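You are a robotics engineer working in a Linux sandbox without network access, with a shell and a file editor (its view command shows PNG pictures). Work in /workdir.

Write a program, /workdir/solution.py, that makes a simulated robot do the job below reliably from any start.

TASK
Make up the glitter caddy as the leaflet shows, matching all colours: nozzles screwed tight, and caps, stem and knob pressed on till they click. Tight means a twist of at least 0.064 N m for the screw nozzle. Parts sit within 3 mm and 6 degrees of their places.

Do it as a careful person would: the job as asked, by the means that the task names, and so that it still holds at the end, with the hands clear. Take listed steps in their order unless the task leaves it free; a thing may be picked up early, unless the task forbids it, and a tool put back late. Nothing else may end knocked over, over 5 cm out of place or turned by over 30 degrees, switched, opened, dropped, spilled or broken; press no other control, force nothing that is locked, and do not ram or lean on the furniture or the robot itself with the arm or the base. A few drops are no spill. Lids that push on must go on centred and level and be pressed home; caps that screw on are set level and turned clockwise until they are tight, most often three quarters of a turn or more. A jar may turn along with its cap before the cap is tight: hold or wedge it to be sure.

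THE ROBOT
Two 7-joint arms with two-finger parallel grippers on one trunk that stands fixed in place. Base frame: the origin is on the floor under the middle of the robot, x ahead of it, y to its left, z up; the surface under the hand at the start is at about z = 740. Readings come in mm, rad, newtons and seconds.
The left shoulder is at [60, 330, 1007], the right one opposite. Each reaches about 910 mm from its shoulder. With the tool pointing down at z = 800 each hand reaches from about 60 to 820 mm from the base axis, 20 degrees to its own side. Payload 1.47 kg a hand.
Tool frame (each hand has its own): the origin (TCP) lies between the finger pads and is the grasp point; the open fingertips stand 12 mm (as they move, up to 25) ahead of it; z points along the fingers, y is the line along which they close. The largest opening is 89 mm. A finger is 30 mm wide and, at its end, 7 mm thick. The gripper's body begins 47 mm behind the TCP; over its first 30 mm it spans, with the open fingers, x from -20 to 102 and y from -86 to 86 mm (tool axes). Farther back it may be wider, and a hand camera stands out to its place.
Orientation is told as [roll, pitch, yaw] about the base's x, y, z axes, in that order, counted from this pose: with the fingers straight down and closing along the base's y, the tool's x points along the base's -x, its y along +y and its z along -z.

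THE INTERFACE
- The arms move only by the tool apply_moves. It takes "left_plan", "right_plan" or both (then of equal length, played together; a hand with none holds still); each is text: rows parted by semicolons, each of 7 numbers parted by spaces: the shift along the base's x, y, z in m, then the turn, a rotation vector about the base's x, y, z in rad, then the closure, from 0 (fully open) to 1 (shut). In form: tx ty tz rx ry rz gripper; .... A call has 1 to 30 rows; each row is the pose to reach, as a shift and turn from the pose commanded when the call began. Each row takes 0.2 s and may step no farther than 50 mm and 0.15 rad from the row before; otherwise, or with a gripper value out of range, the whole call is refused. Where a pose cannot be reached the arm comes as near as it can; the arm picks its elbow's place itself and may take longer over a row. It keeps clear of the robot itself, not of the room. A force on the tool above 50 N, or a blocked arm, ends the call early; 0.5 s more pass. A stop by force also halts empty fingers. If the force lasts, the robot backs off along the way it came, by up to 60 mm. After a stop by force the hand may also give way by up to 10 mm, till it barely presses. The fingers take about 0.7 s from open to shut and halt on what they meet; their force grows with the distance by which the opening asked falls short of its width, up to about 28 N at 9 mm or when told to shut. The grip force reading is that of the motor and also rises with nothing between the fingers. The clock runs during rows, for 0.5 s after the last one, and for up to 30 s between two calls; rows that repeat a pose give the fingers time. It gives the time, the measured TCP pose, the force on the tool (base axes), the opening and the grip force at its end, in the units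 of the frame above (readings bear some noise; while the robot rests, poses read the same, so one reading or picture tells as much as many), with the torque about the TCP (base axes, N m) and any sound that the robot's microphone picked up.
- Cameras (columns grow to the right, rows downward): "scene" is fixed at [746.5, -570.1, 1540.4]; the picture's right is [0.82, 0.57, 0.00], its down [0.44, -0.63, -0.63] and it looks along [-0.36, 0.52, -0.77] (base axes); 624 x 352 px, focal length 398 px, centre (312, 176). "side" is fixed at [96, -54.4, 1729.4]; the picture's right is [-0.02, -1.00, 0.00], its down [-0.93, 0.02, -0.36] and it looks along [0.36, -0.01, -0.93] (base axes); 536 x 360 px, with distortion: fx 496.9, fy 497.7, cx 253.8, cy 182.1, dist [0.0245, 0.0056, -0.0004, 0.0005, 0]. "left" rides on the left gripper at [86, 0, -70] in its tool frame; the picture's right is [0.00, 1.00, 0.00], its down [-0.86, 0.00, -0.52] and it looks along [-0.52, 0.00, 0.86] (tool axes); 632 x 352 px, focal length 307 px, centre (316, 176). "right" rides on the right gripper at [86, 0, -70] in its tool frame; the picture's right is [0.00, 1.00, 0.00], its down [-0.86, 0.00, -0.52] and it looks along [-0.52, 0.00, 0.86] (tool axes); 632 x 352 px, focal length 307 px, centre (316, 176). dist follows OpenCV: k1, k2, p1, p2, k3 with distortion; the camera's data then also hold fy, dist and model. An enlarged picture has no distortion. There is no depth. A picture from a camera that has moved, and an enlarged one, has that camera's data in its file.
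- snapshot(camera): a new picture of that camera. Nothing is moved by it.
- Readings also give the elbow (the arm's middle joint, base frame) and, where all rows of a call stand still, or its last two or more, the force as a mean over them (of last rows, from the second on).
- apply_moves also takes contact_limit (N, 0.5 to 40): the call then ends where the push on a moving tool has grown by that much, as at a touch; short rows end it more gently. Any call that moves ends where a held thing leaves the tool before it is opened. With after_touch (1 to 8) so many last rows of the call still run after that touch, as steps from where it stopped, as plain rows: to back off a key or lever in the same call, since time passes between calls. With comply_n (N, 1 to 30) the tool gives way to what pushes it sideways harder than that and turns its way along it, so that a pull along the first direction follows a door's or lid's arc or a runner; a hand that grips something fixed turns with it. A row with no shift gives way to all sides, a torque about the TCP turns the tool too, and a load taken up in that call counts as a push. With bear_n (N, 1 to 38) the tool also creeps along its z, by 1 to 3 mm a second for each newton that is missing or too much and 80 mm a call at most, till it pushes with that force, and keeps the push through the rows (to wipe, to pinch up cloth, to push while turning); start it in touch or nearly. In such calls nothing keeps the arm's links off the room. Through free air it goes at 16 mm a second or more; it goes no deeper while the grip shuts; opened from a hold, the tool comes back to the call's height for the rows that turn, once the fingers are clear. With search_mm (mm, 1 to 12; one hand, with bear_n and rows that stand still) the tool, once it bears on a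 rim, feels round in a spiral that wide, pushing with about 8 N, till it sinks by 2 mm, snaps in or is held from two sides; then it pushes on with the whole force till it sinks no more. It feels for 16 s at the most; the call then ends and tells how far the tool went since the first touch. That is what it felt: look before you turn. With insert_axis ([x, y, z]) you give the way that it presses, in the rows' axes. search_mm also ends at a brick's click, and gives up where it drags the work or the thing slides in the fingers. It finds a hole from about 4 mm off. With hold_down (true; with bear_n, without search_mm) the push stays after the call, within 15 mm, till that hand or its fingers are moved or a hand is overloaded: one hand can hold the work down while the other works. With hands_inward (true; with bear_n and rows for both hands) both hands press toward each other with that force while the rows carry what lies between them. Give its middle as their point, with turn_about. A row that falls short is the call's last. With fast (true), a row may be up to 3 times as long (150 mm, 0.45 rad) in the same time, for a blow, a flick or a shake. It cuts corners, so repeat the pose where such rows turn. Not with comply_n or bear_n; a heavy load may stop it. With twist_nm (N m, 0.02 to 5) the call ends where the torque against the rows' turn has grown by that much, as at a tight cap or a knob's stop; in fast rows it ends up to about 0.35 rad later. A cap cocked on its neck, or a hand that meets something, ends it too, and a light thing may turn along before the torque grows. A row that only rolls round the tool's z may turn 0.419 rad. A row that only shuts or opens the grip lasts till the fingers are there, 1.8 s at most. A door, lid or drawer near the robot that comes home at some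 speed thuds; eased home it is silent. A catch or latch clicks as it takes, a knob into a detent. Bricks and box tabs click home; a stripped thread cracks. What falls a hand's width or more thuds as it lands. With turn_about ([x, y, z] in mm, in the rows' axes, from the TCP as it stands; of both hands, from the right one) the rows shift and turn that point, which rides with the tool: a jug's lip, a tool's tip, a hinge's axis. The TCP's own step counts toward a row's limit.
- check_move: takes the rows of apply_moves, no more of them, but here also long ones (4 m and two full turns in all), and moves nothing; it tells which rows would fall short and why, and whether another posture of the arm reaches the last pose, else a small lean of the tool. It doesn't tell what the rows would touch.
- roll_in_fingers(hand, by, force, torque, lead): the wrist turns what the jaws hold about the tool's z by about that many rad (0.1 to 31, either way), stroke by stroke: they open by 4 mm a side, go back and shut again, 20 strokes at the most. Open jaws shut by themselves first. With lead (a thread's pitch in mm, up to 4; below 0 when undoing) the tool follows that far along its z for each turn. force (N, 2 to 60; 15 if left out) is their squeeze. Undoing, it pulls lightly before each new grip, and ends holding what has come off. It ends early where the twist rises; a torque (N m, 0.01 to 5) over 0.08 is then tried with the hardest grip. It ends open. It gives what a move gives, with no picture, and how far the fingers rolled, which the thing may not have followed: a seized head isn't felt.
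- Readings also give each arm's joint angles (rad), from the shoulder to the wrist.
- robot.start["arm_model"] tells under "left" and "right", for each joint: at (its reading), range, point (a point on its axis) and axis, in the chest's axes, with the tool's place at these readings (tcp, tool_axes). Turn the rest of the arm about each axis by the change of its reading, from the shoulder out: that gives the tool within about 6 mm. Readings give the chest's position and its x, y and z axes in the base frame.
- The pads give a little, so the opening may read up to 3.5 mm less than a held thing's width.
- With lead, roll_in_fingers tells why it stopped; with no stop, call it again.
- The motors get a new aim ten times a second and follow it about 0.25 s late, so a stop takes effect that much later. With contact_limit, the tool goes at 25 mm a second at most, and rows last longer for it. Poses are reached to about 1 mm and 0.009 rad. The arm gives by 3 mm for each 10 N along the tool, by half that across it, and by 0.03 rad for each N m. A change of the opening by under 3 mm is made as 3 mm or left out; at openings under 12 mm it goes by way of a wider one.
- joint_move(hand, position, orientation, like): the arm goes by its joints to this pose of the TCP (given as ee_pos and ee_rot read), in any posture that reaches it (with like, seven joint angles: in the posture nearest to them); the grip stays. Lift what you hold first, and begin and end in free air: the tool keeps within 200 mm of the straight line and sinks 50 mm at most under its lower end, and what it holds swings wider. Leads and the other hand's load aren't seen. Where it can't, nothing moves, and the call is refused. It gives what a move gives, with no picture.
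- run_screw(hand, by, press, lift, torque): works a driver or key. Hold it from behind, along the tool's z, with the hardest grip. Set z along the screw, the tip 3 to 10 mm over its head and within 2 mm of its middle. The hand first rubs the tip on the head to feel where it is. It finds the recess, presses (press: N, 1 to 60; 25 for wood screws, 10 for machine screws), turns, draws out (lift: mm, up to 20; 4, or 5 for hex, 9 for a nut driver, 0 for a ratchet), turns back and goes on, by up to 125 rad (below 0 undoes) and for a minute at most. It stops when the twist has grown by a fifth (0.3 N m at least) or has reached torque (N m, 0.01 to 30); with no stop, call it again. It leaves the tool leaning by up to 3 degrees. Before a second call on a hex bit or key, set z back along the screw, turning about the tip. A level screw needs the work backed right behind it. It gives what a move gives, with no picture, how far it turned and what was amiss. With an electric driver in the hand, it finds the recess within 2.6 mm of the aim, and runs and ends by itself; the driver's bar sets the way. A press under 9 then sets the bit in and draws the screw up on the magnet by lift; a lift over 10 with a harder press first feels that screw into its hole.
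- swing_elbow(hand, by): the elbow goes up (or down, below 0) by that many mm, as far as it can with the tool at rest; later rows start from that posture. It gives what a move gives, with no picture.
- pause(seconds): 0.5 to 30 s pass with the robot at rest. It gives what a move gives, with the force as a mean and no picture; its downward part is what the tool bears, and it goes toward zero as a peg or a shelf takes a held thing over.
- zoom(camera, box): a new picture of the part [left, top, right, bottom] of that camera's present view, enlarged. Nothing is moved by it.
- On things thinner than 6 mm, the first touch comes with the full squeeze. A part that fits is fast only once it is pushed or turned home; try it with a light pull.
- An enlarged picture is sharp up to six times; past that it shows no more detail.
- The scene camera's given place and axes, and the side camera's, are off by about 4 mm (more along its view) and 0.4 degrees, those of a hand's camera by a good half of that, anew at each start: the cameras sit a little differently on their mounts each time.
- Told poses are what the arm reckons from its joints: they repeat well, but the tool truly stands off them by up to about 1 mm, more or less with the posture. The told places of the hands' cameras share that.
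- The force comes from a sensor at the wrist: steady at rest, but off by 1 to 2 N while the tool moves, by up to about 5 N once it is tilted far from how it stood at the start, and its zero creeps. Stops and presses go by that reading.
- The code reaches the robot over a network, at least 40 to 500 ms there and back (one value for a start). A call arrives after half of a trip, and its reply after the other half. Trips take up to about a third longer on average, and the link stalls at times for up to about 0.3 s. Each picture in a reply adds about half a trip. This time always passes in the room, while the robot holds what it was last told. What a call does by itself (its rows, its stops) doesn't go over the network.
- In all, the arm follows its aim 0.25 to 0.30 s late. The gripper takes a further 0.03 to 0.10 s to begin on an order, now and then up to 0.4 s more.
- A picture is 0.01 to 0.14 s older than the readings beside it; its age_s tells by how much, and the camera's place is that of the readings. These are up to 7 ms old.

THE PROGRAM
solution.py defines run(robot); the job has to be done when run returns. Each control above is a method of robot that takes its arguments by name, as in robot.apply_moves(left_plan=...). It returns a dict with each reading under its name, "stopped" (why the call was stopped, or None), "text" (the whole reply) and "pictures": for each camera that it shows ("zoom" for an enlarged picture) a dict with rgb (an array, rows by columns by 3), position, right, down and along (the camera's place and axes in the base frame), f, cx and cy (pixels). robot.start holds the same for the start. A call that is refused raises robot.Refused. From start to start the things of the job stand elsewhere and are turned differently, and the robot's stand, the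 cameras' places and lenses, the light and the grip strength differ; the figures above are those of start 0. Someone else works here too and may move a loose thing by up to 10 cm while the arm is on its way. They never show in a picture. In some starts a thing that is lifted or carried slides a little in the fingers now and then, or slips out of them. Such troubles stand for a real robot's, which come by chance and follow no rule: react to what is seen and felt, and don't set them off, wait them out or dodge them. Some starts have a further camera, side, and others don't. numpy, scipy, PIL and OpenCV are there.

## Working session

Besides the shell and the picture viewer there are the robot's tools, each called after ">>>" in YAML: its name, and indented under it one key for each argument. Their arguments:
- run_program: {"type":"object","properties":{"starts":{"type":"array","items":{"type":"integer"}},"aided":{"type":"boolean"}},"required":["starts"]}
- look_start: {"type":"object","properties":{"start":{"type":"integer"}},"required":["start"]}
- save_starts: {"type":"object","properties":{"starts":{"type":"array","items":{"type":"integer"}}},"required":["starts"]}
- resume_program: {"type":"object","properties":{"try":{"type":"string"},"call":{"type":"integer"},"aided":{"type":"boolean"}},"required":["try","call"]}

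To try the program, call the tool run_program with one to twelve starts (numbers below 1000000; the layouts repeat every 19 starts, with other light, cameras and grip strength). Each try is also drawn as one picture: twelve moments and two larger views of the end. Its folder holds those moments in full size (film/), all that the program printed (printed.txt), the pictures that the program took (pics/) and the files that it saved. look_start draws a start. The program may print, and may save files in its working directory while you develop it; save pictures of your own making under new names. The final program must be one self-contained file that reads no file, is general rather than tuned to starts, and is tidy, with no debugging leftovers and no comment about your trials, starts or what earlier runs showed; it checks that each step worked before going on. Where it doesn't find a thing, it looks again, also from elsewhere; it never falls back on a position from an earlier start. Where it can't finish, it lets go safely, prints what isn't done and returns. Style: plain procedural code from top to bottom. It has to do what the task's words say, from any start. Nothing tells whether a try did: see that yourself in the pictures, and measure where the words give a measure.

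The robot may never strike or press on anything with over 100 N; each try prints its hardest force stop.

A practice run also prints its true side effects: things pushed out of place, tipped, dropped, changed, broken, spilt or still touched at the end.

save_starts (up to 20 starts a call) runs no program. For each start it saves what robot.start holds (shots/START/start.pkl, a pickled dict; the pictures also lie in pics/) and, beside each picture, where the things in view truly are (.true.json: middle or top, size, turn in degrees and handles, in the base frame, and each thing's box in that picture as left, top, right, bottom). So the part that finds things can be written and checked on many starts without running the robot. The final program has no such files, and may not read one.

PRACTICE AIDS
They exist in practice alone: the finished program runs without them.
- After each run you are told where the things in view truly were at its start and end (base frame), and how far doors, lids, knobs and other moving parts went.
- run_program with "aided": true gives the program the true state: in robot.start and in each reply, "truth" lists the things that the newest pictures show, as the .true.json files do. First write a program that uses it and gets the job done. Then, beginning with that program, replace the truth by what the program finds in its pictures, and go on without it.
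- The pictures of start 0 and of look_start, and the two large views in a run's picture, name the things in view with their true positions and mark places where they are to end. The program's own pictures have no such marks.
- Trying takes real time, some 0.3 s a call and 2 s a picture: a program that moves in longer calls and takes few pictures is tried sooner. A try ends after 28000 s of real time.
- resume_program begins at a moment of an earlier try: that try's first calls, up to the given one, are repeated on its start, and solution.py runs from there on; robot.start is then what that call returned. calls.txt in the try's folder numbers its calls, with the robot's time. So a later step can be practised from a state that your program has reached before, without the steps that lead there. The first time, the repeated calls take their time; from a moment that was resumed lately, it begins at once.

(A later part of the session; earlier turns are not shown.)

```bash
cd /workdir; cat src/e_caddy.py src/f_find.py
```

```text
# ---------------------------------------------------------------- colours and outlines

def pixel_grid(view):
    return np.stack(np.meshgrid(*map(np.arange, view['rgb'].shape[1::-1])), -1)


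def on_mat(points, margin=0.):
    return (np.abs(points[..., :2] - W['mat'][:2]) < MAT_HALF + margin).all(-1)


def hues(view):
    """For each pixel, log(red / green) and log(blue / green), counted from those of the mat."""
    logs = log_rgb(view, 1.)
    ratios = logs[..., ::2] - logs[..., 1:2]
    if view['hand'] not in W['tint']:
        W['tint'][view['hand']] = np.median(ratios[on_mat(at_height(view, pixel_grid(view), MAT_Z))], axis=0)
    return ratios - W['tint'][view['hand']]


def likeness(view):
    """For each colour, a picture that runs from -1 (surely not it) to 1; 'any' stands for all of them."""
    if 'likeness' in view:
        return view['likeness']
    a, b = cv2.split(hues(view))
    a = np.where(view['rgb'][..., 0] > 244, np.maximum(a, -.1 - .45 * b), a)
    pale = .83 * b - .55 * a
    around = cv2.medianBlur(np.clip(pale[::4, ::4] * 400 + 100, 0, 255).astype(np.uint8), 41)
    around = (cv2.resize(around, pale.shape[::-1]).astype(np.float32) - 100) / 400
    pale -= np.clip(around + .09, .15, .23)
    some = np.max([.95 * a + .3 * b - .15, .3 * a + .95 * b - .14, -.93 * a - .37 * b - .18,
                   np.minimum(-b - 1.3 * a - .26, -b - .14), -b - .5, pale], axis=0)
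    hue, depth = np.degrees(np.arctan2(b - .19, a + .23)), np.hypot(b - .19, a + .23)
    light = view['rgb'].max(2) / np.median(view['rgb'].max(2))
    maps = {'any': some / .05, 'white': np.min([pale / .04, (.2 - depth) / .04, (light - .55) / .25], axis=0)}
    for colour, (middle, spread, least, most) in HUES.items():
        maps[colour] = np.min([some / .05, (spread - np.abs(wrap(hue - middle))) / 5,
                               (depth - least) / .06, (most - depth) / .06], axis=0)
    maps['wood'] = np.minimum((-a - b - .07) / .03, -some / .05)
    view['likeness'] = {name: np.clip(values, -1, 1).astype(np.float32) for name, values in maps.items()}
    return view['likeness']


def circle(centre, radius, axis=UP, count=32):
    angles = np.arange(count)[:, None] * 2 * np.pi / count
    first, second = across(axis)
    return centre + radius * (np.cos(angles) * first + np.sin(angles) * second)


def pieces_of(kind, base, axis, grown=0.):
    """Sets of points whose convex hulls make up a part."""
    shape = SHAPES[kind]
    rings = base + shape[:, :1, None] * axis + (shape[:, 1:, None] + grown) * circle(STILL, 1, axis)
    rings[0] -= grown * axis
    rings[-1] += grown * axis
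    steps = np.flatnonzero(np.diff(shape[:, 0]) == 0) + 1
    return [piece.reshape(-1, 3) for piece in np.split(rings, steps)]


def paint(view, pieces, window=None):
    """The share of each pixel that some convex bodies cover."""
    left, top, right, bottom = window or (0, 0, *view['rgb'].shape[1::-1])
    canvas = np.zeros((3 * (bottom - top), 3 * (right - left)), np.uint8)
    for points in pieces:
        pixels = 3 * np.clip(project(view, points) - (left, top), -2000, 2000) + 1
        cv2.fillConvexPoly(canvas, cv2.convexHull((pixels * 8).round().astype(np.int32)), 255, cv2.LINE_8, 3)
    return cv2.resize(canvas, (right - left, bottom - top), interpolation=cv2.INTER_AREA) / np.float32(255)


def finger_pieces(view):
    p, R = view['tool']
    corners = hand_corners(p, R, view['opening']).reshape(2, -1, 8, 3)[:, :3].reshape(-1, 8, 3)
    return [box + 2 * unit(box - box.mean(0)) for box in corners]


def covered(view, things):
    """The pixels behind the fingers or some things."""
    pieces = finger_pieces(view) + view['load']
    for thing in things:
        pieces += pieces_of(thing['kind'], thing['base'], thing['axis'], 1.5)
    return paint(view, pieces) > 0


# ---------------------------------------------------------------- the caddy

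def cup(colour, caddy=None):
    """The middle of a cup's floor; the caddy is given by x, y and the bearing of its red cup."""
    x, y, yaw = W['caddy'] if caddy is None else caddy
    return np.array([x, y, FLOOR_Z]) + RING_R * heading(yaw + 60 * CUPS.index(colour))


def seat(kind, colour, caddy=None):
    """Where the base of a part belongs."""
    caddy = W['caddy'] if caddy is None else caddy
    return np.r_[cup(colour, caddy)[:2] if colour in CUPS else caddy[:2], SEAT_Z[kind]]


def put_caddy(caddy):
    W['caddy'] = np.array(caddy, float)
    for thing in W['fitted'].values():
        thing['base'] = np.r_[seat(thing['kind'], thing['colour'])[:2], thing['base'][2]]


def rough_caddy(view):
    """The caddy's pose that best explains the coloured rings in a picture, and how well (up to 1)."""
    plane = at_height(view, (316, 176), RIM_Z) + square(220, 2)
    radii = np.hypot(*np.mgrid[-18:19:2, -18:19:2])
    ring = ((radii > BORE_R) & (radii < CUP_R)).astype(np.float32)
    fills = {colour: cv2.filter2D(sample(np.maximum(likeness(view)[colour], 0), project(view, plane)), -1, ring / ring.sum())
             for colour in CUPS if colour != 'white'}
    found = []
    for yaw in range(0, 360, 3):
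        score = sum(np.roll(fill, -(cup(colour, (0, 0, yaw))[:2] / 2).round().astype(int), (0, 1))
                    for colour, fill in fills.items()) / len(fills)
        found.append((score.max(), (*plane[np.unravel_index(score.argmax(), score.shape)][:2], yaw)))
    return max(found)[::-1]


def caddy_rings(caddy):
    """Points on the edges of the cups' rims and of the hub, and the way that the edges run."""
    rings = [(cup(colour, caddy) + UP * (RIM_Z - FLOOR_Z), radius) for colour in CUPS for radius in (CUP_R, BORE_R)]
    rings += [(np.r_[caddy[:2], HUB_Z], radius) for radius in (HUB_R, HOLE_R)]
    return np.vstack([circle(*ring) for ring in rings]), np.tile(np.cross(UP, circle(STILL, 1)), (len(rings), 1))


def edges_near(view, points, tangents, reach, hidden):
    """The edges next to some points in a picture: where they are, their normals and their weights."""
    pixels = project(view, points)
    along = unit(project(view, points + .1 * tangents) - pixels)
    normals, steps = along[:, ::-1] * [1, -1], np.arange(-reach, reach + .1, .5)
    lines = pixels[:, None] + normals[:, None] * steps[:, None]
    image = np.sqrt(view['rgb'] / np.float32(255))
    profiles = sum(sample(image, lines + k * along[:, None]) for k in (-1, 0, 1)) / 3
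    slopes = np.linalg.norm(gaussian_filter1d(profiles, 1.5, axis=1, order=1, mode='nearest'), axis=2)
    peak = np.argmax((slopes * np.exp(-.5 * (steps / reach) ** 2))[:, 1:-1], axis=1) + 1
    before, top, after = (slopes[np.arange(len(peak)), peak + k] for k in (-1, 0, 1))
    offsets = steps[peak] + np.clip((before - after) / np.minimum(before - 2 * top + after, -1e-9), -2, 2) / 4
    free = sample(hidden.astype(np.float32), lines + along[:, None], 1).max(1) == 0
    return pixels + normals * offsets[:, None], normals, np.minimum(top / .012, 1) * free


def misfit(view, points, edges):
    found, normals, weights = edges
    return ((project(view, points) - found) * normals).sum(1) * weights


def sharpness(view, points, tangents, shifts, hidden):
    """For some shifts of the points, how well they lie on edges."""
    pixels = project(view, points + shifts[:, None])
    normals = unit(project(view, points + .1 * tangents) - project(view, points))[:, ::-1] * [1, -1]
    image = cv2.GaussianBlur(np.sqrt(view['rgb'] / np.float32(255)), (0, 0), 1)
    slopes = np.linalg.norm(sample(image, pixels + normals) - sample(image, pixels - normals), axis=2)
    return (np.minimum(slopes, .15) * (sample(hidden.astype(np.float32), pixels, 1) == 0)).mean(1)


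def square(reach, step):
    steps = np.arange(-reach, reach + .01, step)
    return np.stack(np.meshgrid(steps, steps, 0., indexing='ij'), -1)[:, :, 0]


def cup_pieces(colour, caddy):
    """Convex bodies that make up a cup and what stands in it."""
    floor = cup(colour, caddy)
    pieces = [np.vstack([circle(np.r_[floor[:2], z], CUP_R) for z in (FLOOR_Z, RIM_Z)])]
    for thing in W['fitted'].values():
        if thing['colour'] == colour:
            pieces += pieces_of(thing['kind'], np.r_[floor[:2], thing['base'][2]], UP)
    return pieces


def fit_caddy(view):
    """The caddy's pose in a picture, first by its colours and then by its edges; and those edges."""
    caddy, score = rough_caddy(view)
    if score < .4:
        raise Trouble('the caddy is not in the picture')
    sight, free = view['place'] - np.r_[caddy[:2], RIM_Z], ~covered(view, [])
    windows = {colour: window_of(view, cup(colour, caddy) + 45 * UP, 40) for colour in CUPS if colour != 'white'}
    seen = {colour: cut(closed(view, likeness(view)[colour], 3) * free, window) for colour, window in windows.items()}

    def coloured(x):
        return sum((paint(view, [piece + x[3] * sight for piece in cup_pieces(colour, x[:3])], window) * seen[colour]).sum()
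                   for colour, window in windows.items())

    x = climb(coloured, [*caddy, 0], np.diag([1, 1, 1, .02]), 2)[0]
    caddy, lift, scale = x[:3] + x[3] * sight * [1, 1, 0], x[3] * sight[2], view['f'] / norm(sight)
    hidden = covered(view, [dict(thing, base=seat(*key, caddy)) for key, thing in W['fitted'].items()])
    for reach in (1.5, 1.3, 1.3):
        points, tangents = caddy_rings(caddy)
        edges = edges_near(view, points + lift * UP, tangents, reach * scale, hidden)
        fit = least_squares(lambda x: misfit(view, caddy_rings(x[:3])[0] + x[3] * UP, edges),
                            np.r_[caddy, lift], loss='cauchy', f_scale=.2 * reach * scale)
        caddy, lift = fit.x[:3], fit.x[3]
    strong = edges[2] > .3
    if strong.sum() < 25 or (np.abs(fit.fun[strong]) < .3 * scale).mean() < .45:
        raise Trouble('the caddy does not fit the picture')
    return caddy, edges


def solve_mount(fits):
    """How a camera sits on its hand, from (picture, caddy, edges); also how far the pictures then disagree."""
    def residuals(x):
        points, slack = caddy_rings(x[7:10])[0], x[10:].reshape(-1, 3)
        seen = [misfit(corrected(view, x[:7]), points + off, edges) for (view, _, edges), off in zip(fits, slack)]
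        return np.concatenate(seen + [x[:3] / 2, x[3:6] / .004, x[6:7] / .01, slack.ravel() / .4])

    x = least_squares(residuals, np.r_[np.zeros(7), fits[0][1], np.zeros(3 * len(fits))], x_scale='jac').x
    return x[:7], x[7:10], x[10:].reshape(-1, 3)
# ---------------------------------------------------------------- making out the parts

def length_of(kind):
    return SHAPES[kind][-1, 0]


def middle_of(thing):
    return thing['base'] + length_of(thing['kind']) / 2 * thing['axis']


def standing(thing):
    return thing['axis'][2] > .9


def ground(points):
    """The height of the mat, the table or the leaflet's face under some points."""
    foot, axes = W['board']
    face = foot[2] - (points - foot)[..., :2] @ axes[:2, 2] / axes[2, 2]
    face = np.where(np.abs((points - foot) @ axes[:, 0]) < BOARD_HALF, face - 4, 0)
    return np.where(on_mat(points), MAT_Z, np.clip(face, TABLE_Z, TABLE_Z + 35))


def direction(az, elevation):
    return heading(az) * np.cos(np.radians(elevation)) + UP * np.sin(np.radians(elevation))


def underside(kind, axis):
    """The line along a part's lowest side, counted from its middle."""
    shape = SHAPES[kind]
    outline = np.linspace(shape[:-1], shape[1:], 9).reshape(-1, 2)
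    return (outline[:, :1] - shape[-1, 0] / 2) * axis + outline[:, 1:] * unit(axis * axis[2] - UP)


def resting(thing, middle, axis):
    """The same part, resting on the ground with this axis and with its middle above a point."""
    belly = underside(thing['kind'], axis)
    z = (ground(np.r_[middle[:2], 0] + belly) - belly[:, 2]).max()
    return dict(thing, base=np.r_[middle[:2], z] - length_of(thing['kind']) / 2 * axis, axis=axis)


def under_pixel(view, thing, pixel, axis):
    """The same part, resting with its middle on a pixel's ray."""
    for _ in range(2):
        thing = resting(thing, at_height(view, pixel, middle_of(thing)[2]), axis)
    return thing


def postures(kind):
    """The axes with which a part may rest: standing, lying, tipped over onto its tip, or leaning."""
    return [UP] + [direction(az, elevation) for elevation in ELEVATIONS[kind] for az in range(0, 360, 15) if kind != 'knob']


def shrunk(view, factor):
    """A picture at a smaller scale."""
    rgb = cv2.resize(view['rgb'], None, fx=factor, fy=factor, interpolation=cv2.INTER_AREA)
    kept = {key: value for key, value in view.items() if key not in ('likeness', 'free')}
    return dict(kept, rgb=rgb, f=view['f'] * factor, centre=(view['centre'] + .5) * factor - .5)


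def on_leaflet(view):
    """The pixels that show the leaflet's face or its stand."""
    foot, axes = W['board']
    rays, eye = ray(view, pixel_grid(view)) @ axes, (view['place'] - foot) @ axes
    face = eye + rays * eye[2] / np.maximum(-rays[..., 2:], 1e-3)
    below = (at_height(view, pixel_grid(view), TABLE_Z) - foot) @ axes
    return np.any([(np.abs(at[..., 0]) < BOARD_HALF + 22) & (at[..., 1] > -3) & (at[..., 1] < BOARD_LENGTH)
                   for at in (face, below)], axis=0)


def caddy_pieces():
    """Convex bodies that hold the caddy and all that is in it."""
    rounds = [(W['caddy'][:2], DISC_R, FLOOR_Z)] + [(cup(colour)[:2], CUP_R, RIM_Z) for colour in CUPS]
    pieces = [np.vstack([circle(np.r_[xy, z], radius + 2) for z in (MAT_Z, top + 1)]) for xy, radius, top in rounds]
    for thing in W['fitted'].values():
        pieces += pieces_of(thing['kind'], thing['base'], thing['axis'], 3)
    return pieces


def free_pixels(view):
    """1 where a loose part may show in a picture, else 0."""
    if 'free' not in view:
        on_table = at_height(view, pixel_grid(view), TABLE_Z)[..., 0] > W['mat'][0] - MAT_HALF[0] - FRONT_GAP
        hidden = paint(view, caddy_pieces() + finger_pieces(view) + view['load']) > 0
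        view['free'] = np.float32(on_table & ~hidden & ~on_leaflet(view))
    return view['free']


def closed(view, image, width):
    """A map with its gaps of up to some mm filled in."""
    size = 2 * int(width / 2 * view['f'] / (view['place'][2] - MAT_Z)) + 1
    return cv2.morphologyEx(image, cv2.MORPH_CLOSE, cv2.getStructuringElement(cv2.MORPH_ELLIPSE, (size, size)))


def evidence(view, thing):
    """How much each pixel speaks for a part, up to 1: one layer for each of its zones."""
    maps, colour = likeness(view), thing['colour']
    key = colour, thing['kind'] == 'bottle'
    if key not in maps:
        own = np.maximum(maps[colour], .45 * maps['any'] - .15)
        if colour in ('red', 'pink'):
            own = np.max([own, .7 * maps['red'], .7 * maps['pink']], axis=0)
        if colour == 'white':
            own = np.maximum(own, -.35) - np.max([np.maximum(maps[other], 0) for other in HUES], axis=0)
        layers = [own]
        if thing['kind'] == 'bottle':            # glitter is speckled with white, and a label looks like wood
            own = closed(view, own, 1 if colour == 'white' else 5)
            body = own if colour == 'white' else np.maximum(own, .65 * maps['white'] + .15)
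            layers = [np.maximum(own, body - .3), np.maximum(body, 0), np.minimum(body, 0), 1.3 * closed(view, maps['white'], 10)]
        maps[key] = np.dstack(layers)
    return maps[key] * free_pixels(view)[..., None]


def zones(view, thing, window):
    """Where a part shows in a window: a bottle as shoulder, body and neck, any other as a whole."""
    pieces = pieces_of(thing['kind'], thing['base'], thing['axis'])
    whole = paint(view, pieces, window)
    if thing['kind'] != 'bottle':
        return whole[..., None]
    upper, neck = paint(view, [pieces[0][64:], pieces[1]], window), paint(view, pieces[1:], window)
    return np.dstack([upper - neck, whole - upper, (whole - upper) * (.25 if standing(thing) else 1), neck])


def window_of(view, point, reach):
    """The pixels within some mm of a point."""
    half = reach * view['f'] / max((point - view['place']) @ view['axes'][:, 2], 50)
    middle = np.clip(project(view, point), -3000, 3000)
    return tuple(np.r_[middle - half, middle + half].astype(int))


def cut(image, window):
    """A window of a picture, with zeros beyond its edges."""
    left, top, right, bottom = window
    part = cv2.warpAffine(image, np.float32([[1, 0, -left], [0, 1, -top]]), (right - left, bottom - top))
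    return part.reshape(part.shape[:2] + image.shape[2:])


def silhouette(view, thing, window, grown=0.):
    return paint(view, pieces_of(thing['kind'], thing['base'], thing['axis'], grown), window)


def support(views, thing):
    """The area (mm2) that speaks for a part in some pictures, and its share of the area in sight."""
    total = np.zeros(3)
    for view in views:
        window = window_of(view, middle_of(thing), length_of(thing['kind']) / 2 + 22)
        free = cut(free_pixels(view), window)
        if free.any():
            body, seen = zones(view, thing, window), cut(evidence(view, thing), window)
            around = silhouette(view, thing, window, 6) - silhouette(view, thing, window, 3)
            area = ((middle_of(thing) - view['place']) @ view['axes'][:, 2] / view['f']) ** 2
            whole = silhouette(view, thing, window)
            total += [((body * seen).sum() - (around * np.maximum(seen[..., 0], 0)).sum()) * area,
                      (whole * free).sum() * area, (whole * free).sum() / max(whole.sum(), 1)]
    return total[0] / max(total[2], 1), total[0] / max(total[1], 50)


def guesses(view, thing):
    """Poses of a part that fit the patches of its colour in a picture: standing and not, for each patch."""
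    seen = evidence(view, thing)
    patches = cv2.morphologyEx(np.uint8(seen[..., 0] > .65), cv2.MORPH_CLOSE, np.ones((5, 5)))
    _, _, stats, centres = cv2.connectedComponentsWithStats(patches)
    found = []
    for pixel, area in zip(centres[1:], stats[1:, 4]):
        spot = at_height(view, pixel, MAT_Z + 10)
        if area * (norm(spot - view['place']) / view['f']) ** 2 < 60 or not on_mat(spot, 190):
            continue
        reach, tries = length_of(thing['kind']) / 2 + 15, []
        small, large = window_of(view, spot, reach), window_of(view, spot, reach + 24)
        around = cut(seen, large)
        for axis in postures(thing['kind']):
            guess = under_pixel(view, dict(thing, base=spot, axis=axis), pixel, axis)
            _, score, _, at = cv2.minMaxLoc(cv2.matchTemplate(around, zones(view, guess, small), cv2.TM_CCORR))
            tries.append((score, guess, pixel + at + large[:2] - small[:2]))
        for _, guess, at in tries[:1] + sorted(tries[1:], key=lambda item: item[0])[-1:]:
            found.append(under_pixel(view, guess, at, guess['axis']))
    return found


def make_out(views, wanted):
    """The parts in some pictures. The best supported guess goes first and takes its pixels from the rest."""
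    queue = [(np.inf, guess) for thing in wanted for view in views for guess in guesses(view, thing)]
    found = []
    while queue:
        queue.sort(key=lambda item: item[0])
        guess = queue.pop()[1]
        area, share = support(views, guess)
        if area < 70 or share < .25:
            continue
        area /= 1 + sum(name_of(t) == name_of(guess) and norm(middle_of(t) - middle_of(guess)) < 20 for t in W['doubts'])
        if queue and area * share < queue[-1][0]:
            queue.append((area * share, guess))
            continue
        found.append(dict(guess, share=share))
        queue = [item for item in queue if name_of(item[1]) != name_of(guess) and not clash(item[1], guess)]
        for view in views:
            view['free'] = free_pixels(view) * (silhouette(view, guess, None, 2) == 0)
    return found


def name_of(thing):
    return f"{thing['colour']} {thing['kind']}"


def clash(one, other):
    return gap(*(balls_of(t['kind'], t['base'], t['axis']) for t in (one, other))) < -7


def find_block(views):
    """The middle of the top of the wooden block on the mat, or None."""
    plane = np.r_[W['mat'][:2], BLOCK_Z] + square(MAT_HALF[1], 2)
    total, count = np.zeros((2, *plane.shape[:2]))
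    for view in views:
        pixels = project(view, plane)
        total += sample(likeness(view)['wood'] * free_pixels(view), pixels)
        count += sample(free_pixels(view), pixels)
    wood = np.where(on_mat(plane, -8), total / np.maximum(count, 1), -.3)
    score = cv2.blur(wood, (25, 25)) - cv2.blur(wood, (35, 35))
    best = np.unravel_index(score.argmax(), score.shape)
    return plane[best] if score[best] > .35 else None
```

```bash
cd /workdir; cat src/g_fit.py src/h_look.py src/i_plan.py
```

```text
# ---------------------------------------------------------------- fitting a part's pose

def at_scale(view, point, pixels_per_mm):
    return shrunk(view, min(pixels_per_mm * norm(point - view['place']) / view['f'], 1))


def agreement(views, thing):
    """The area (mm2) that speaks for a part, summed over some pictures."""
    total = 0.
    for view in views:
        window = window_of(view, middle_of(thing), length_of(thing['kind']) / 2 + 12)
        area = (norm(middle_of(thing) - view['place']) / view['f']) ** 2
        total += (zones(view, thing, window) * cut(evidence(view, thing), window)).sum() * area
    return total


def climb(score, start, steps, halvings=3):
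    """The best values near a start, found one at a time in ever smaller steps, and their score."""
    best, top = np.array(start, float), score(start)
    for scale in .5 ** np.arange(halvings + 1):
        for _ in range(12):
            tried = [(score(best + step), best + step) for step in scale * np.vstack([steps, -steps])]
            value, values = max(tried, key=lambda item: item[0])
            if value <= top:
                break
            top, best = value, values
    return best, top


def by_colour(views, thing):
    """The resting pose near a guess that best covers the part's colour."""
    def posed(x):
        return resting(thing, x, UP if standing(thing) else direction(x[2], x[3]))

    def score(x):
        return agreement(views, posed(x))

    swivel = 170 / length_of(thing['kind'])
    steps = np.diag([1.6, 1.6, swivel, swivel])[:2 if standing(thing) else 4]
    fits = [climb(score, [*middle_of(thing)[:2], bearing(thing['axis']), elevation], steps)
            for elevation in ELEVATIONS[thing['kind']][:1 if standing(thing) else 2]]
    return posed(max(fits, key=lambda fit: fit[1])[0])


def by_rings(views, thing):
    """A standing part, shifted so that the rings round its top lie on edges in some pictures."""
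    rings = [circle(thing['base'] + height * UP, radius) for height, radius in TOP_RINGS[thing['kind']]]
    points, tangents = np.vstack(rings), np.tile(np.cross(UP, circle(STILL, 1)), (len(rings), 1))
    hidden = [covered(view, []) for view in views]
    shifts = square(4, .4).reshape(-1, 3)
    shift = shifts[np.argmax(sum(sharpness(view, points, tangents, shifts, mask) for view, mask in zip(views, hidden)))]
    for _ in range(2):
        edges = [edges_near(view, points + shift, tangents, .9 * view['f'] / norm(points[0] - view['place']), mask)
                 for view, mask in zip(views, hidden)]
        shift[:2] = least_squares(lambda x: np.concatenate([misfit(view, points + [*x, 0], found) for view, found in zip(views, edges)]),
                                  shift[:2], loss='cauchy').x
    return dict(thing, base=thing['base'] + shift)


def refit(views, thing):
    """A part's pose in some close pictures, or None if it is not about where it was."""
    centre = middle_of(thing)
    coarse, fine = ([at_scale(view, centre, scale) for view in views] for scale in (1.5, 3))
    near = [guess for view in coarse for guess in guesses(view, thing) if norm(middle_of(guess) - centre) < 25]
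    best = {}
    for guess in sorted([thing] + near, key=lambda guess: agreement(coarse, guess)):
        best[standing(guess)] = guess
    found = max((by_colour(fine, guess) for guess in best.values()), key=lambda guess: agreement(fine, guess))
    if support(fine[-1:], found)[1] < .1 or support(fine, found)[1] < .18:
        return None
    return by_rings(views, found) if standing(found) and found['kind'] in TOP_RINGS else found
# ---------------------------------------------------------------- looking

ALL_ROUND = np.arange(0, 360, 30)


def look(point, distance, zoom, hands=HANDS, azimuths=ALL_ROUND, tilts=(31, 15, 0, -15), dislike=None):
    """A picture of a point, from the best place that a hand can get to."""
    options = viewpoints(point, distance, azimuths, tilts, dislike)
    for _ in range(3):
        best = cheapest(options, hands)
        if not best:
            break
        _, hand, p, R = best
        try:
            travel(hand, p, R, settle=2)
            return picture_of(hand, point, zoom)
        except Trouble as trouble:
            print(f'could not get to a viewpoint: {trouble}')
            options = [option for option in options if option[1] is not p]
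    raise Trouble('there is no place to look from')


def overview(shift=0., azimuths=(0, 180)):
    """Pictures that cover the mat and the table round it."""
    views = []
    for row, y in enumerate((270, 0, -270)):
        for x in (-165, 0, 165)[::(-1) ** row]:
            for distance, choices in ((430, azimuths), (360, ALL_ROUND)):
                try:
                    point = W['mat'] + [x + shift * np.sign(x), y + shift * np.sign(y), 0]
                    views.append(look(point, distance, distance / 215, HANDS, choices, (31, 20, 10, 0, -10)))
                    break
                except Trouble:
                    continue
    return views


def find_caddy(hand):
    """Find the caddy afresh, from high above."""
    for y in (0, 120, -120):
        caddy, score = rough_caddy(look(W['mat'] + [30, y, 0], 430, 1.6, [hand]))
        if score > .4:
            return put_caddy(caddy)
    raise Trouble('the caddy is not to be found')


def calibrate(hand):
    """Find how a camera sits on its hand, from pictures of the caddy from all sides."""
    for _ in range(3):
        find_caddy(hand)
        centre, views = np.r_[W['caddy'][:2], RIM_Z], []
        for az, distance in ((-120, 240), (-60, 380), (0, 240), (60, 380), (120, 240)):
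            try:
                view = look(centre, distance, distance / 150, [hand], outward(hand, centre) + az + np.array([0, -15, 15]))
                views.append((view, *fit_caddy(view)))
            except Trouble:
                continue
        if len(views) >= 4:
            mount, caddy, slack = solve_mount(views)
            if np.abs(slack).max() < 1.3:
                W['mount'][hand] = mount
                return put_caddy(caddy)
    raise Trouble(f'the {hand} camera cannot be calibrated')


def get_bearings():
    """Find the mat, the leaflet and the caddy, free the arms and calibrate their cameras."""
    pictures = W['robot'].start['pictures']
    views = [camera(pictures[name]) for name in ('left', 'right', 'scene')]
    W['mat'] = find_mat(views)[0]
    W['wall'], W['board'] = W['mat'][1] - WALL_GAP, find_board(views)
    here = pose('right')[0]
    by_joints('right', here, frame(0), posture('right', here, frame(0)))
    for hand in HANDS[::-1]:
        calibrate(hand)


def check_caddy(hand):
    """Measure where the caddy stands now, as one hand sees it."""
    for attempt in range(4):
        centre = np.r_[W['caddy'][:2], RIM_Z]
        azimuths = outward(hand, centre) + (80, -80)[attempt % 2] + np.array([-30, 0, 30]) if attempt else ALL_ROUND
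        try:
            return put_caddy(fit_caddy(look(centre, 240, 1.6, [hand], azimuths))[0])
        except Trouble:
            find_caddy(hand)
    raise Trouble('the caddy cannot be made out')


def survey():
    """Find all loose parts afresh, each time from other places."""
    count = W['surveys']
    W['surveys'] += 1
    if count:
        check_caddy(HANDS[W['parked']['left']])
    views = overview((0, 40, -30, 110)[count % 4], ((0, 180), (90, -90), (45, -135))[count % 3])
    if not count:
        W['mat'], W['board'] = find_mat(views)[0], find_board(views)
    W['block'], W['things'] = find_block(views), []
    for kinds in (('bottle', 'knob'), ('nozzle',), ('cap',)):
        W['things'] += make_out(views, [dict(kind=kind, colour=colour) for kind, colour in PARTS
                                        if kind in kinds and (kind, colour) not in W['fitted']])
    if W['block'] is not None and ('stem', 'wood') not in W['fitted']:
        W['things'].append(dict(kind='stem', colour='wood', base=W['block'] - 11 * UP, axis=UP))


def forget(thing):
    W['things'] = [other for other in W['things'] if name_of(other) != name_of(thing)]


def remember(thing):
    forget(thing)
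    W['things'].append(thing)


def close_up(view, thing):
    """A picture in which the other parts are left out of account."""
    others = [other for other in W['things'] if other is not thing and norm(other['base'] - thing['base']) < 150]
    return dict(view, load=[piece for t in others for piece in pieces_of(t['kind'], t['base'], t['axis'], 1)])


def inspect(thing):
    """A part's pose from two close pictures, one from its side and one from above; None if it is not there."""
    upright_stem = thing['kind'] == 'stem' and standing(thing)
    point, balls = middle_of(thing) + 35 * UP * upright_stem, obstacles([thing])

    def hidden(sight):
        return 2 * (gap(np.c_[point - np.arange(20, 200, 15)[:, None] * sight, np.full(12, 10)], balls) < 0)

    side = look(point, 200, ZOOM[thing['kind']], tilts=(0, -15, 15),
                dislike=lambda sight: hidden(sight) + abs(sight[:2] @ thing['axis'][:2]))
    above = look(point, 200, ZOOM[thing['kind']],
                 dislike=lambda sight: hidden(sight) if angle_between(sight, side['axes'][:, 2]) > 22 else np.inf)
    views = [close_up(view, thing) for view in (side, above)]
    if not upright_stem:
        return refit(views, thing)
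    block = find_block(views[1:])
    return by_rings(views, thing) if block is not None and norm(block - W['block']) < 6 else None


def locate(kind, colour):
    """A loose part's pose as it is now. If it is not where it was, the whole table is searched."""
    for attempt in range(5):
        if attempt:
            survey()
        for thing in [t for t in W['things'] if (t['kind'], t['colour']) == (kind, colour)]:
            found = inspect(thing)
            if found:
                remember(found)
                return found
            W['doubts'].append(thing)
    raise Lost(f'the {colour} {kind} is not to be found')
# ---------------------------------------------------------------- planning grips

def headroom(p, R, width):
    """How high the hand is above the ground, open for a part or shut on it."""
    corners = np.vstack([hand_corners(p, R, width + spare) for spare in (0, SPARE)])
    return (corners[:, 2] - np.where(on_mat(corners, 2), MAT_Z, ground(corners))).min()


def tightness(p, R, width, balls):
    """The cost of having little room for the open hand."""
    room = clearance(p, R, width + SPARE, balls)
    return max(12 - room, 0) ** 2 / 50 if room > 1 else np.inf


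def in_hand(thing, p, R):
    """A part in the tool frame, once the fingers have centred it and turned it square to them."""
    kind, axis = thing['kind'], R.T @ thing['axis']
    endwise = abs(axis[1]) > .7
    along = length_of(kind) / 2 if endwise else HOLD_LYING[kind]
    pivot = R.T @ (thing['base'] + along * thing['axis'] - p) * [1, 0, 1]
    axis = unit(axis * ([0, 1, 0] if endwise else [1, 0, 1]))
    return dict(thing, base=pivot - along * axis, axis=axis, stood=standing(thing),
                width=length_of(kind) - 1.5 if endwise else WIDTH[kind])


def bite(held):
    """How many mm of a held part's barrel lie between the pads."""
    shape = SHAPES[held['kind']]
    heights = np.arange(.5, shape[-1, 0])
    points = held['base'] + heights[np.interp(heights, *shape.T) == shape[:, 1].max(), None] * held['axis']
    return ((np.abs(points[:, 0]) < 13.5) & (points[:, 2] < fingertip(held['width']) - 2)).sum()


def grip_at(thing, R, shift):
    """The TCP for a grip with these tool axes, as deep as the ground allows; shifted along the fingers' width."""
    kind, width = thing['kind'], in_hand(thing, STILL, R)['width']
    back = unit(UP - R[:, 1] * R[2, 1])
    if standing(thing):
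        point = thing['base'] + HOLD_STANDING[kind] * UP
    else:
        along = HOLD_LYING[kind] if width == WIDTH[kind] else length_of(kind) / 2
        point = thing['base'] + along * thing['axis'] - back * WIDTH[kind] / 2
    p = point - R @ [-15 * np.clip(az_tilt(R)[1] / 50, -1, 1), 0, fingertip(width)] + shift * np.cross(R[:, 1], back)
    return p + back * max(1.5 - headroom(p, R, width), 0) / back[2]


def laid(held, spot, az):
    """The tool pose that lays a held part flat on a spot or stands it there, the part's pose, and how far it drops."""
    x, _, z = held['axis']
    R = frame(az, np.degrees(np.arctan2(x, -z) if held['stood'] else np.arctan2(z * np.sign(x), abs(x))))
    part = resting(held, spot, UP if held['stood'] else R @ held['axis'])
    p = part['base'] - R @ held['base']
    drop = max(.5 - headroom(p, R, held['width']), 0)
    return p + drop * UP, R, part, drop


def levelled(thing):
    """A part that stands, or lies flat on even ground, with its pose made exact; else None."""
    if standing(thing):
        return thing
    outline = balls_of(thing['kind'], thing['base'], thing['axis'])[:, None, :3] + circle(STILL, 7, UP, 8)
    if abs(thing['axis'][2]) < .18 and np.ptp(ground(outline)) == 0:
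        return resting(thing, middle_of(thing), heading(bearing(thing['axis'])))


def approaches(thing, to_fit):
    """Tool axes and shifts to grip a part with, each with its cost.

    To set a lying part upright afterwards, the hand must lean far over toward its top.
    """
    along, long = bearing(thing['axis']), length_of(thing['kind']) > 50
    if standing(thing):
        return [(abs(tilt) / 30, frame(az, tilt), 0) for az in range(0, 360, 15) for tilt in (0, 15, -15, 30, -28)]
    if to_fit:
        return [(rank / 3, frame(along + 180, tilt), 0) for rank, tilt in enumerate(SLANTS[thing['kind']])]
    yaws = [(0, 0, 0), (.5, 0, 20), (.5, 0, -20)] if long else [(0, 0, 0), (.6, 22, 0), (.6, -22, 0)]
    if not long:
        yaws += [(1.2 + 3 * abs(thing['axis'][2]) + abs(shift) / 10, 90, shift) for shift in (0, 6, -6)]
    return [(cost + abs(tilt) / 50 + abs(roll) / 25,
             turn(heading(along + yaw) * np.radians(roll)) @ frame(along + yaw + flip, tilt), shift)
            for cost, yaw, shift in yaws for flip in (0, 180) for tilt in (0, 12, -12, 24, -24, 36)
            for roll in (0, 12, -12, 24, -24)]


def grips(thing, to_fit):
    """Ways to grip a part, as (cost, p, R). After mishaps, chance has a say in the costs."""
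    balls, found = obstacles([thing]), []
    for cost, R, shift in approaches(thing, to_fit):
        p = grip_at(thing, R, shift)
        held = in_hand(thing, p, R)
        if bite(held) >= 4:
            cost += max(8 - bite(held), 0) / 4 + tightness(p, R, held['width'], balls)
            cost += 0 if to_fit else laid(held, W['mat'], 0)[3] / 3
            found.append((cost + W['chance'].uniform(0, .7) * W['mishaps'], p, R))
    return found


def placings(held, base):
    """Ways to bring a held part upright to a place in the caddy, as (cost, p, R)."""
    tilt = np.degrees(np.arctan2(held['axis'][0], -held['axis'][2]))
    balls = obstacles([t for t in W['fitted'].values() if norm((t['base'] - base)[:2]) < 20])
    poses = [(base - R @ held['base'], R) for R in (frame(az, tilt) for az in range(0, 360, 10))]
    return [(tightness(p, R, held['width'], balls), p, R) for p, R in poses]


def strain_over(hand, point):
    return strain(hand, point, frame(outward(hand, point)))


def fitters(thing):
    """The hands that reach a part's place in the caddy about as well as any."""
    top = seat(thing['kind'], thing['colour']) + UP * (length_of(thing['kind']) + 20)
    strains = [strain_over(hand, top) for hand in HANDS]
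    return [hand for hand, value in zip(HANDS, strains) if value <= min(strains) + 1]


def staging(hand):
    """Where to put down what a hand holds so that it can be gripped well: the tool's pose and the part's."""
    held, here, balls = W['held'][hand], pose(hand)[0], obstacles()
    spots = (W['mat'] + square(300, 25)).reshape(-1, 3)
    spots = spots[on_mat(spots, -25 - length_of(held['kind']) / 2)]
    costs = (np.linalg.norm(spots - here, axis=1) + np.linalg.norm(spots[:, :2] - W['caddy'][:2], axis=1) / 2) / 300
    best, hands = (np.inf,), fitters(held)
    for cost, spot in zip(np.sort(costs), spots[np.argsort(costs)]):
        if cost > best[0] or gap(np.r_[spot + 10 * UP, length_of(held['kind']) / 2][None], balls) < 25:
            continue
        for az in ALL_ROUND:
            p, R, part, _ = laid(held, spot, az)
            total = cost + tightness(p, R, held['width'], balls)
            if total < best[0]:
                total += strain(hand, p, R)
            if total < best[0] and held['stood']:
                total += min(5, *(strain_over(other, spot + 50 * UP) for other in hands))
            elif total < best[0]:
                total += (cheapest(grips(part, True), hands) or [5])[0]
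            if total < best[0]:
                best = (total, p, R, part)
    if best[0] == np.inf:
        raise Trouble('there is no room to put a part down')
    return best[1:]
```

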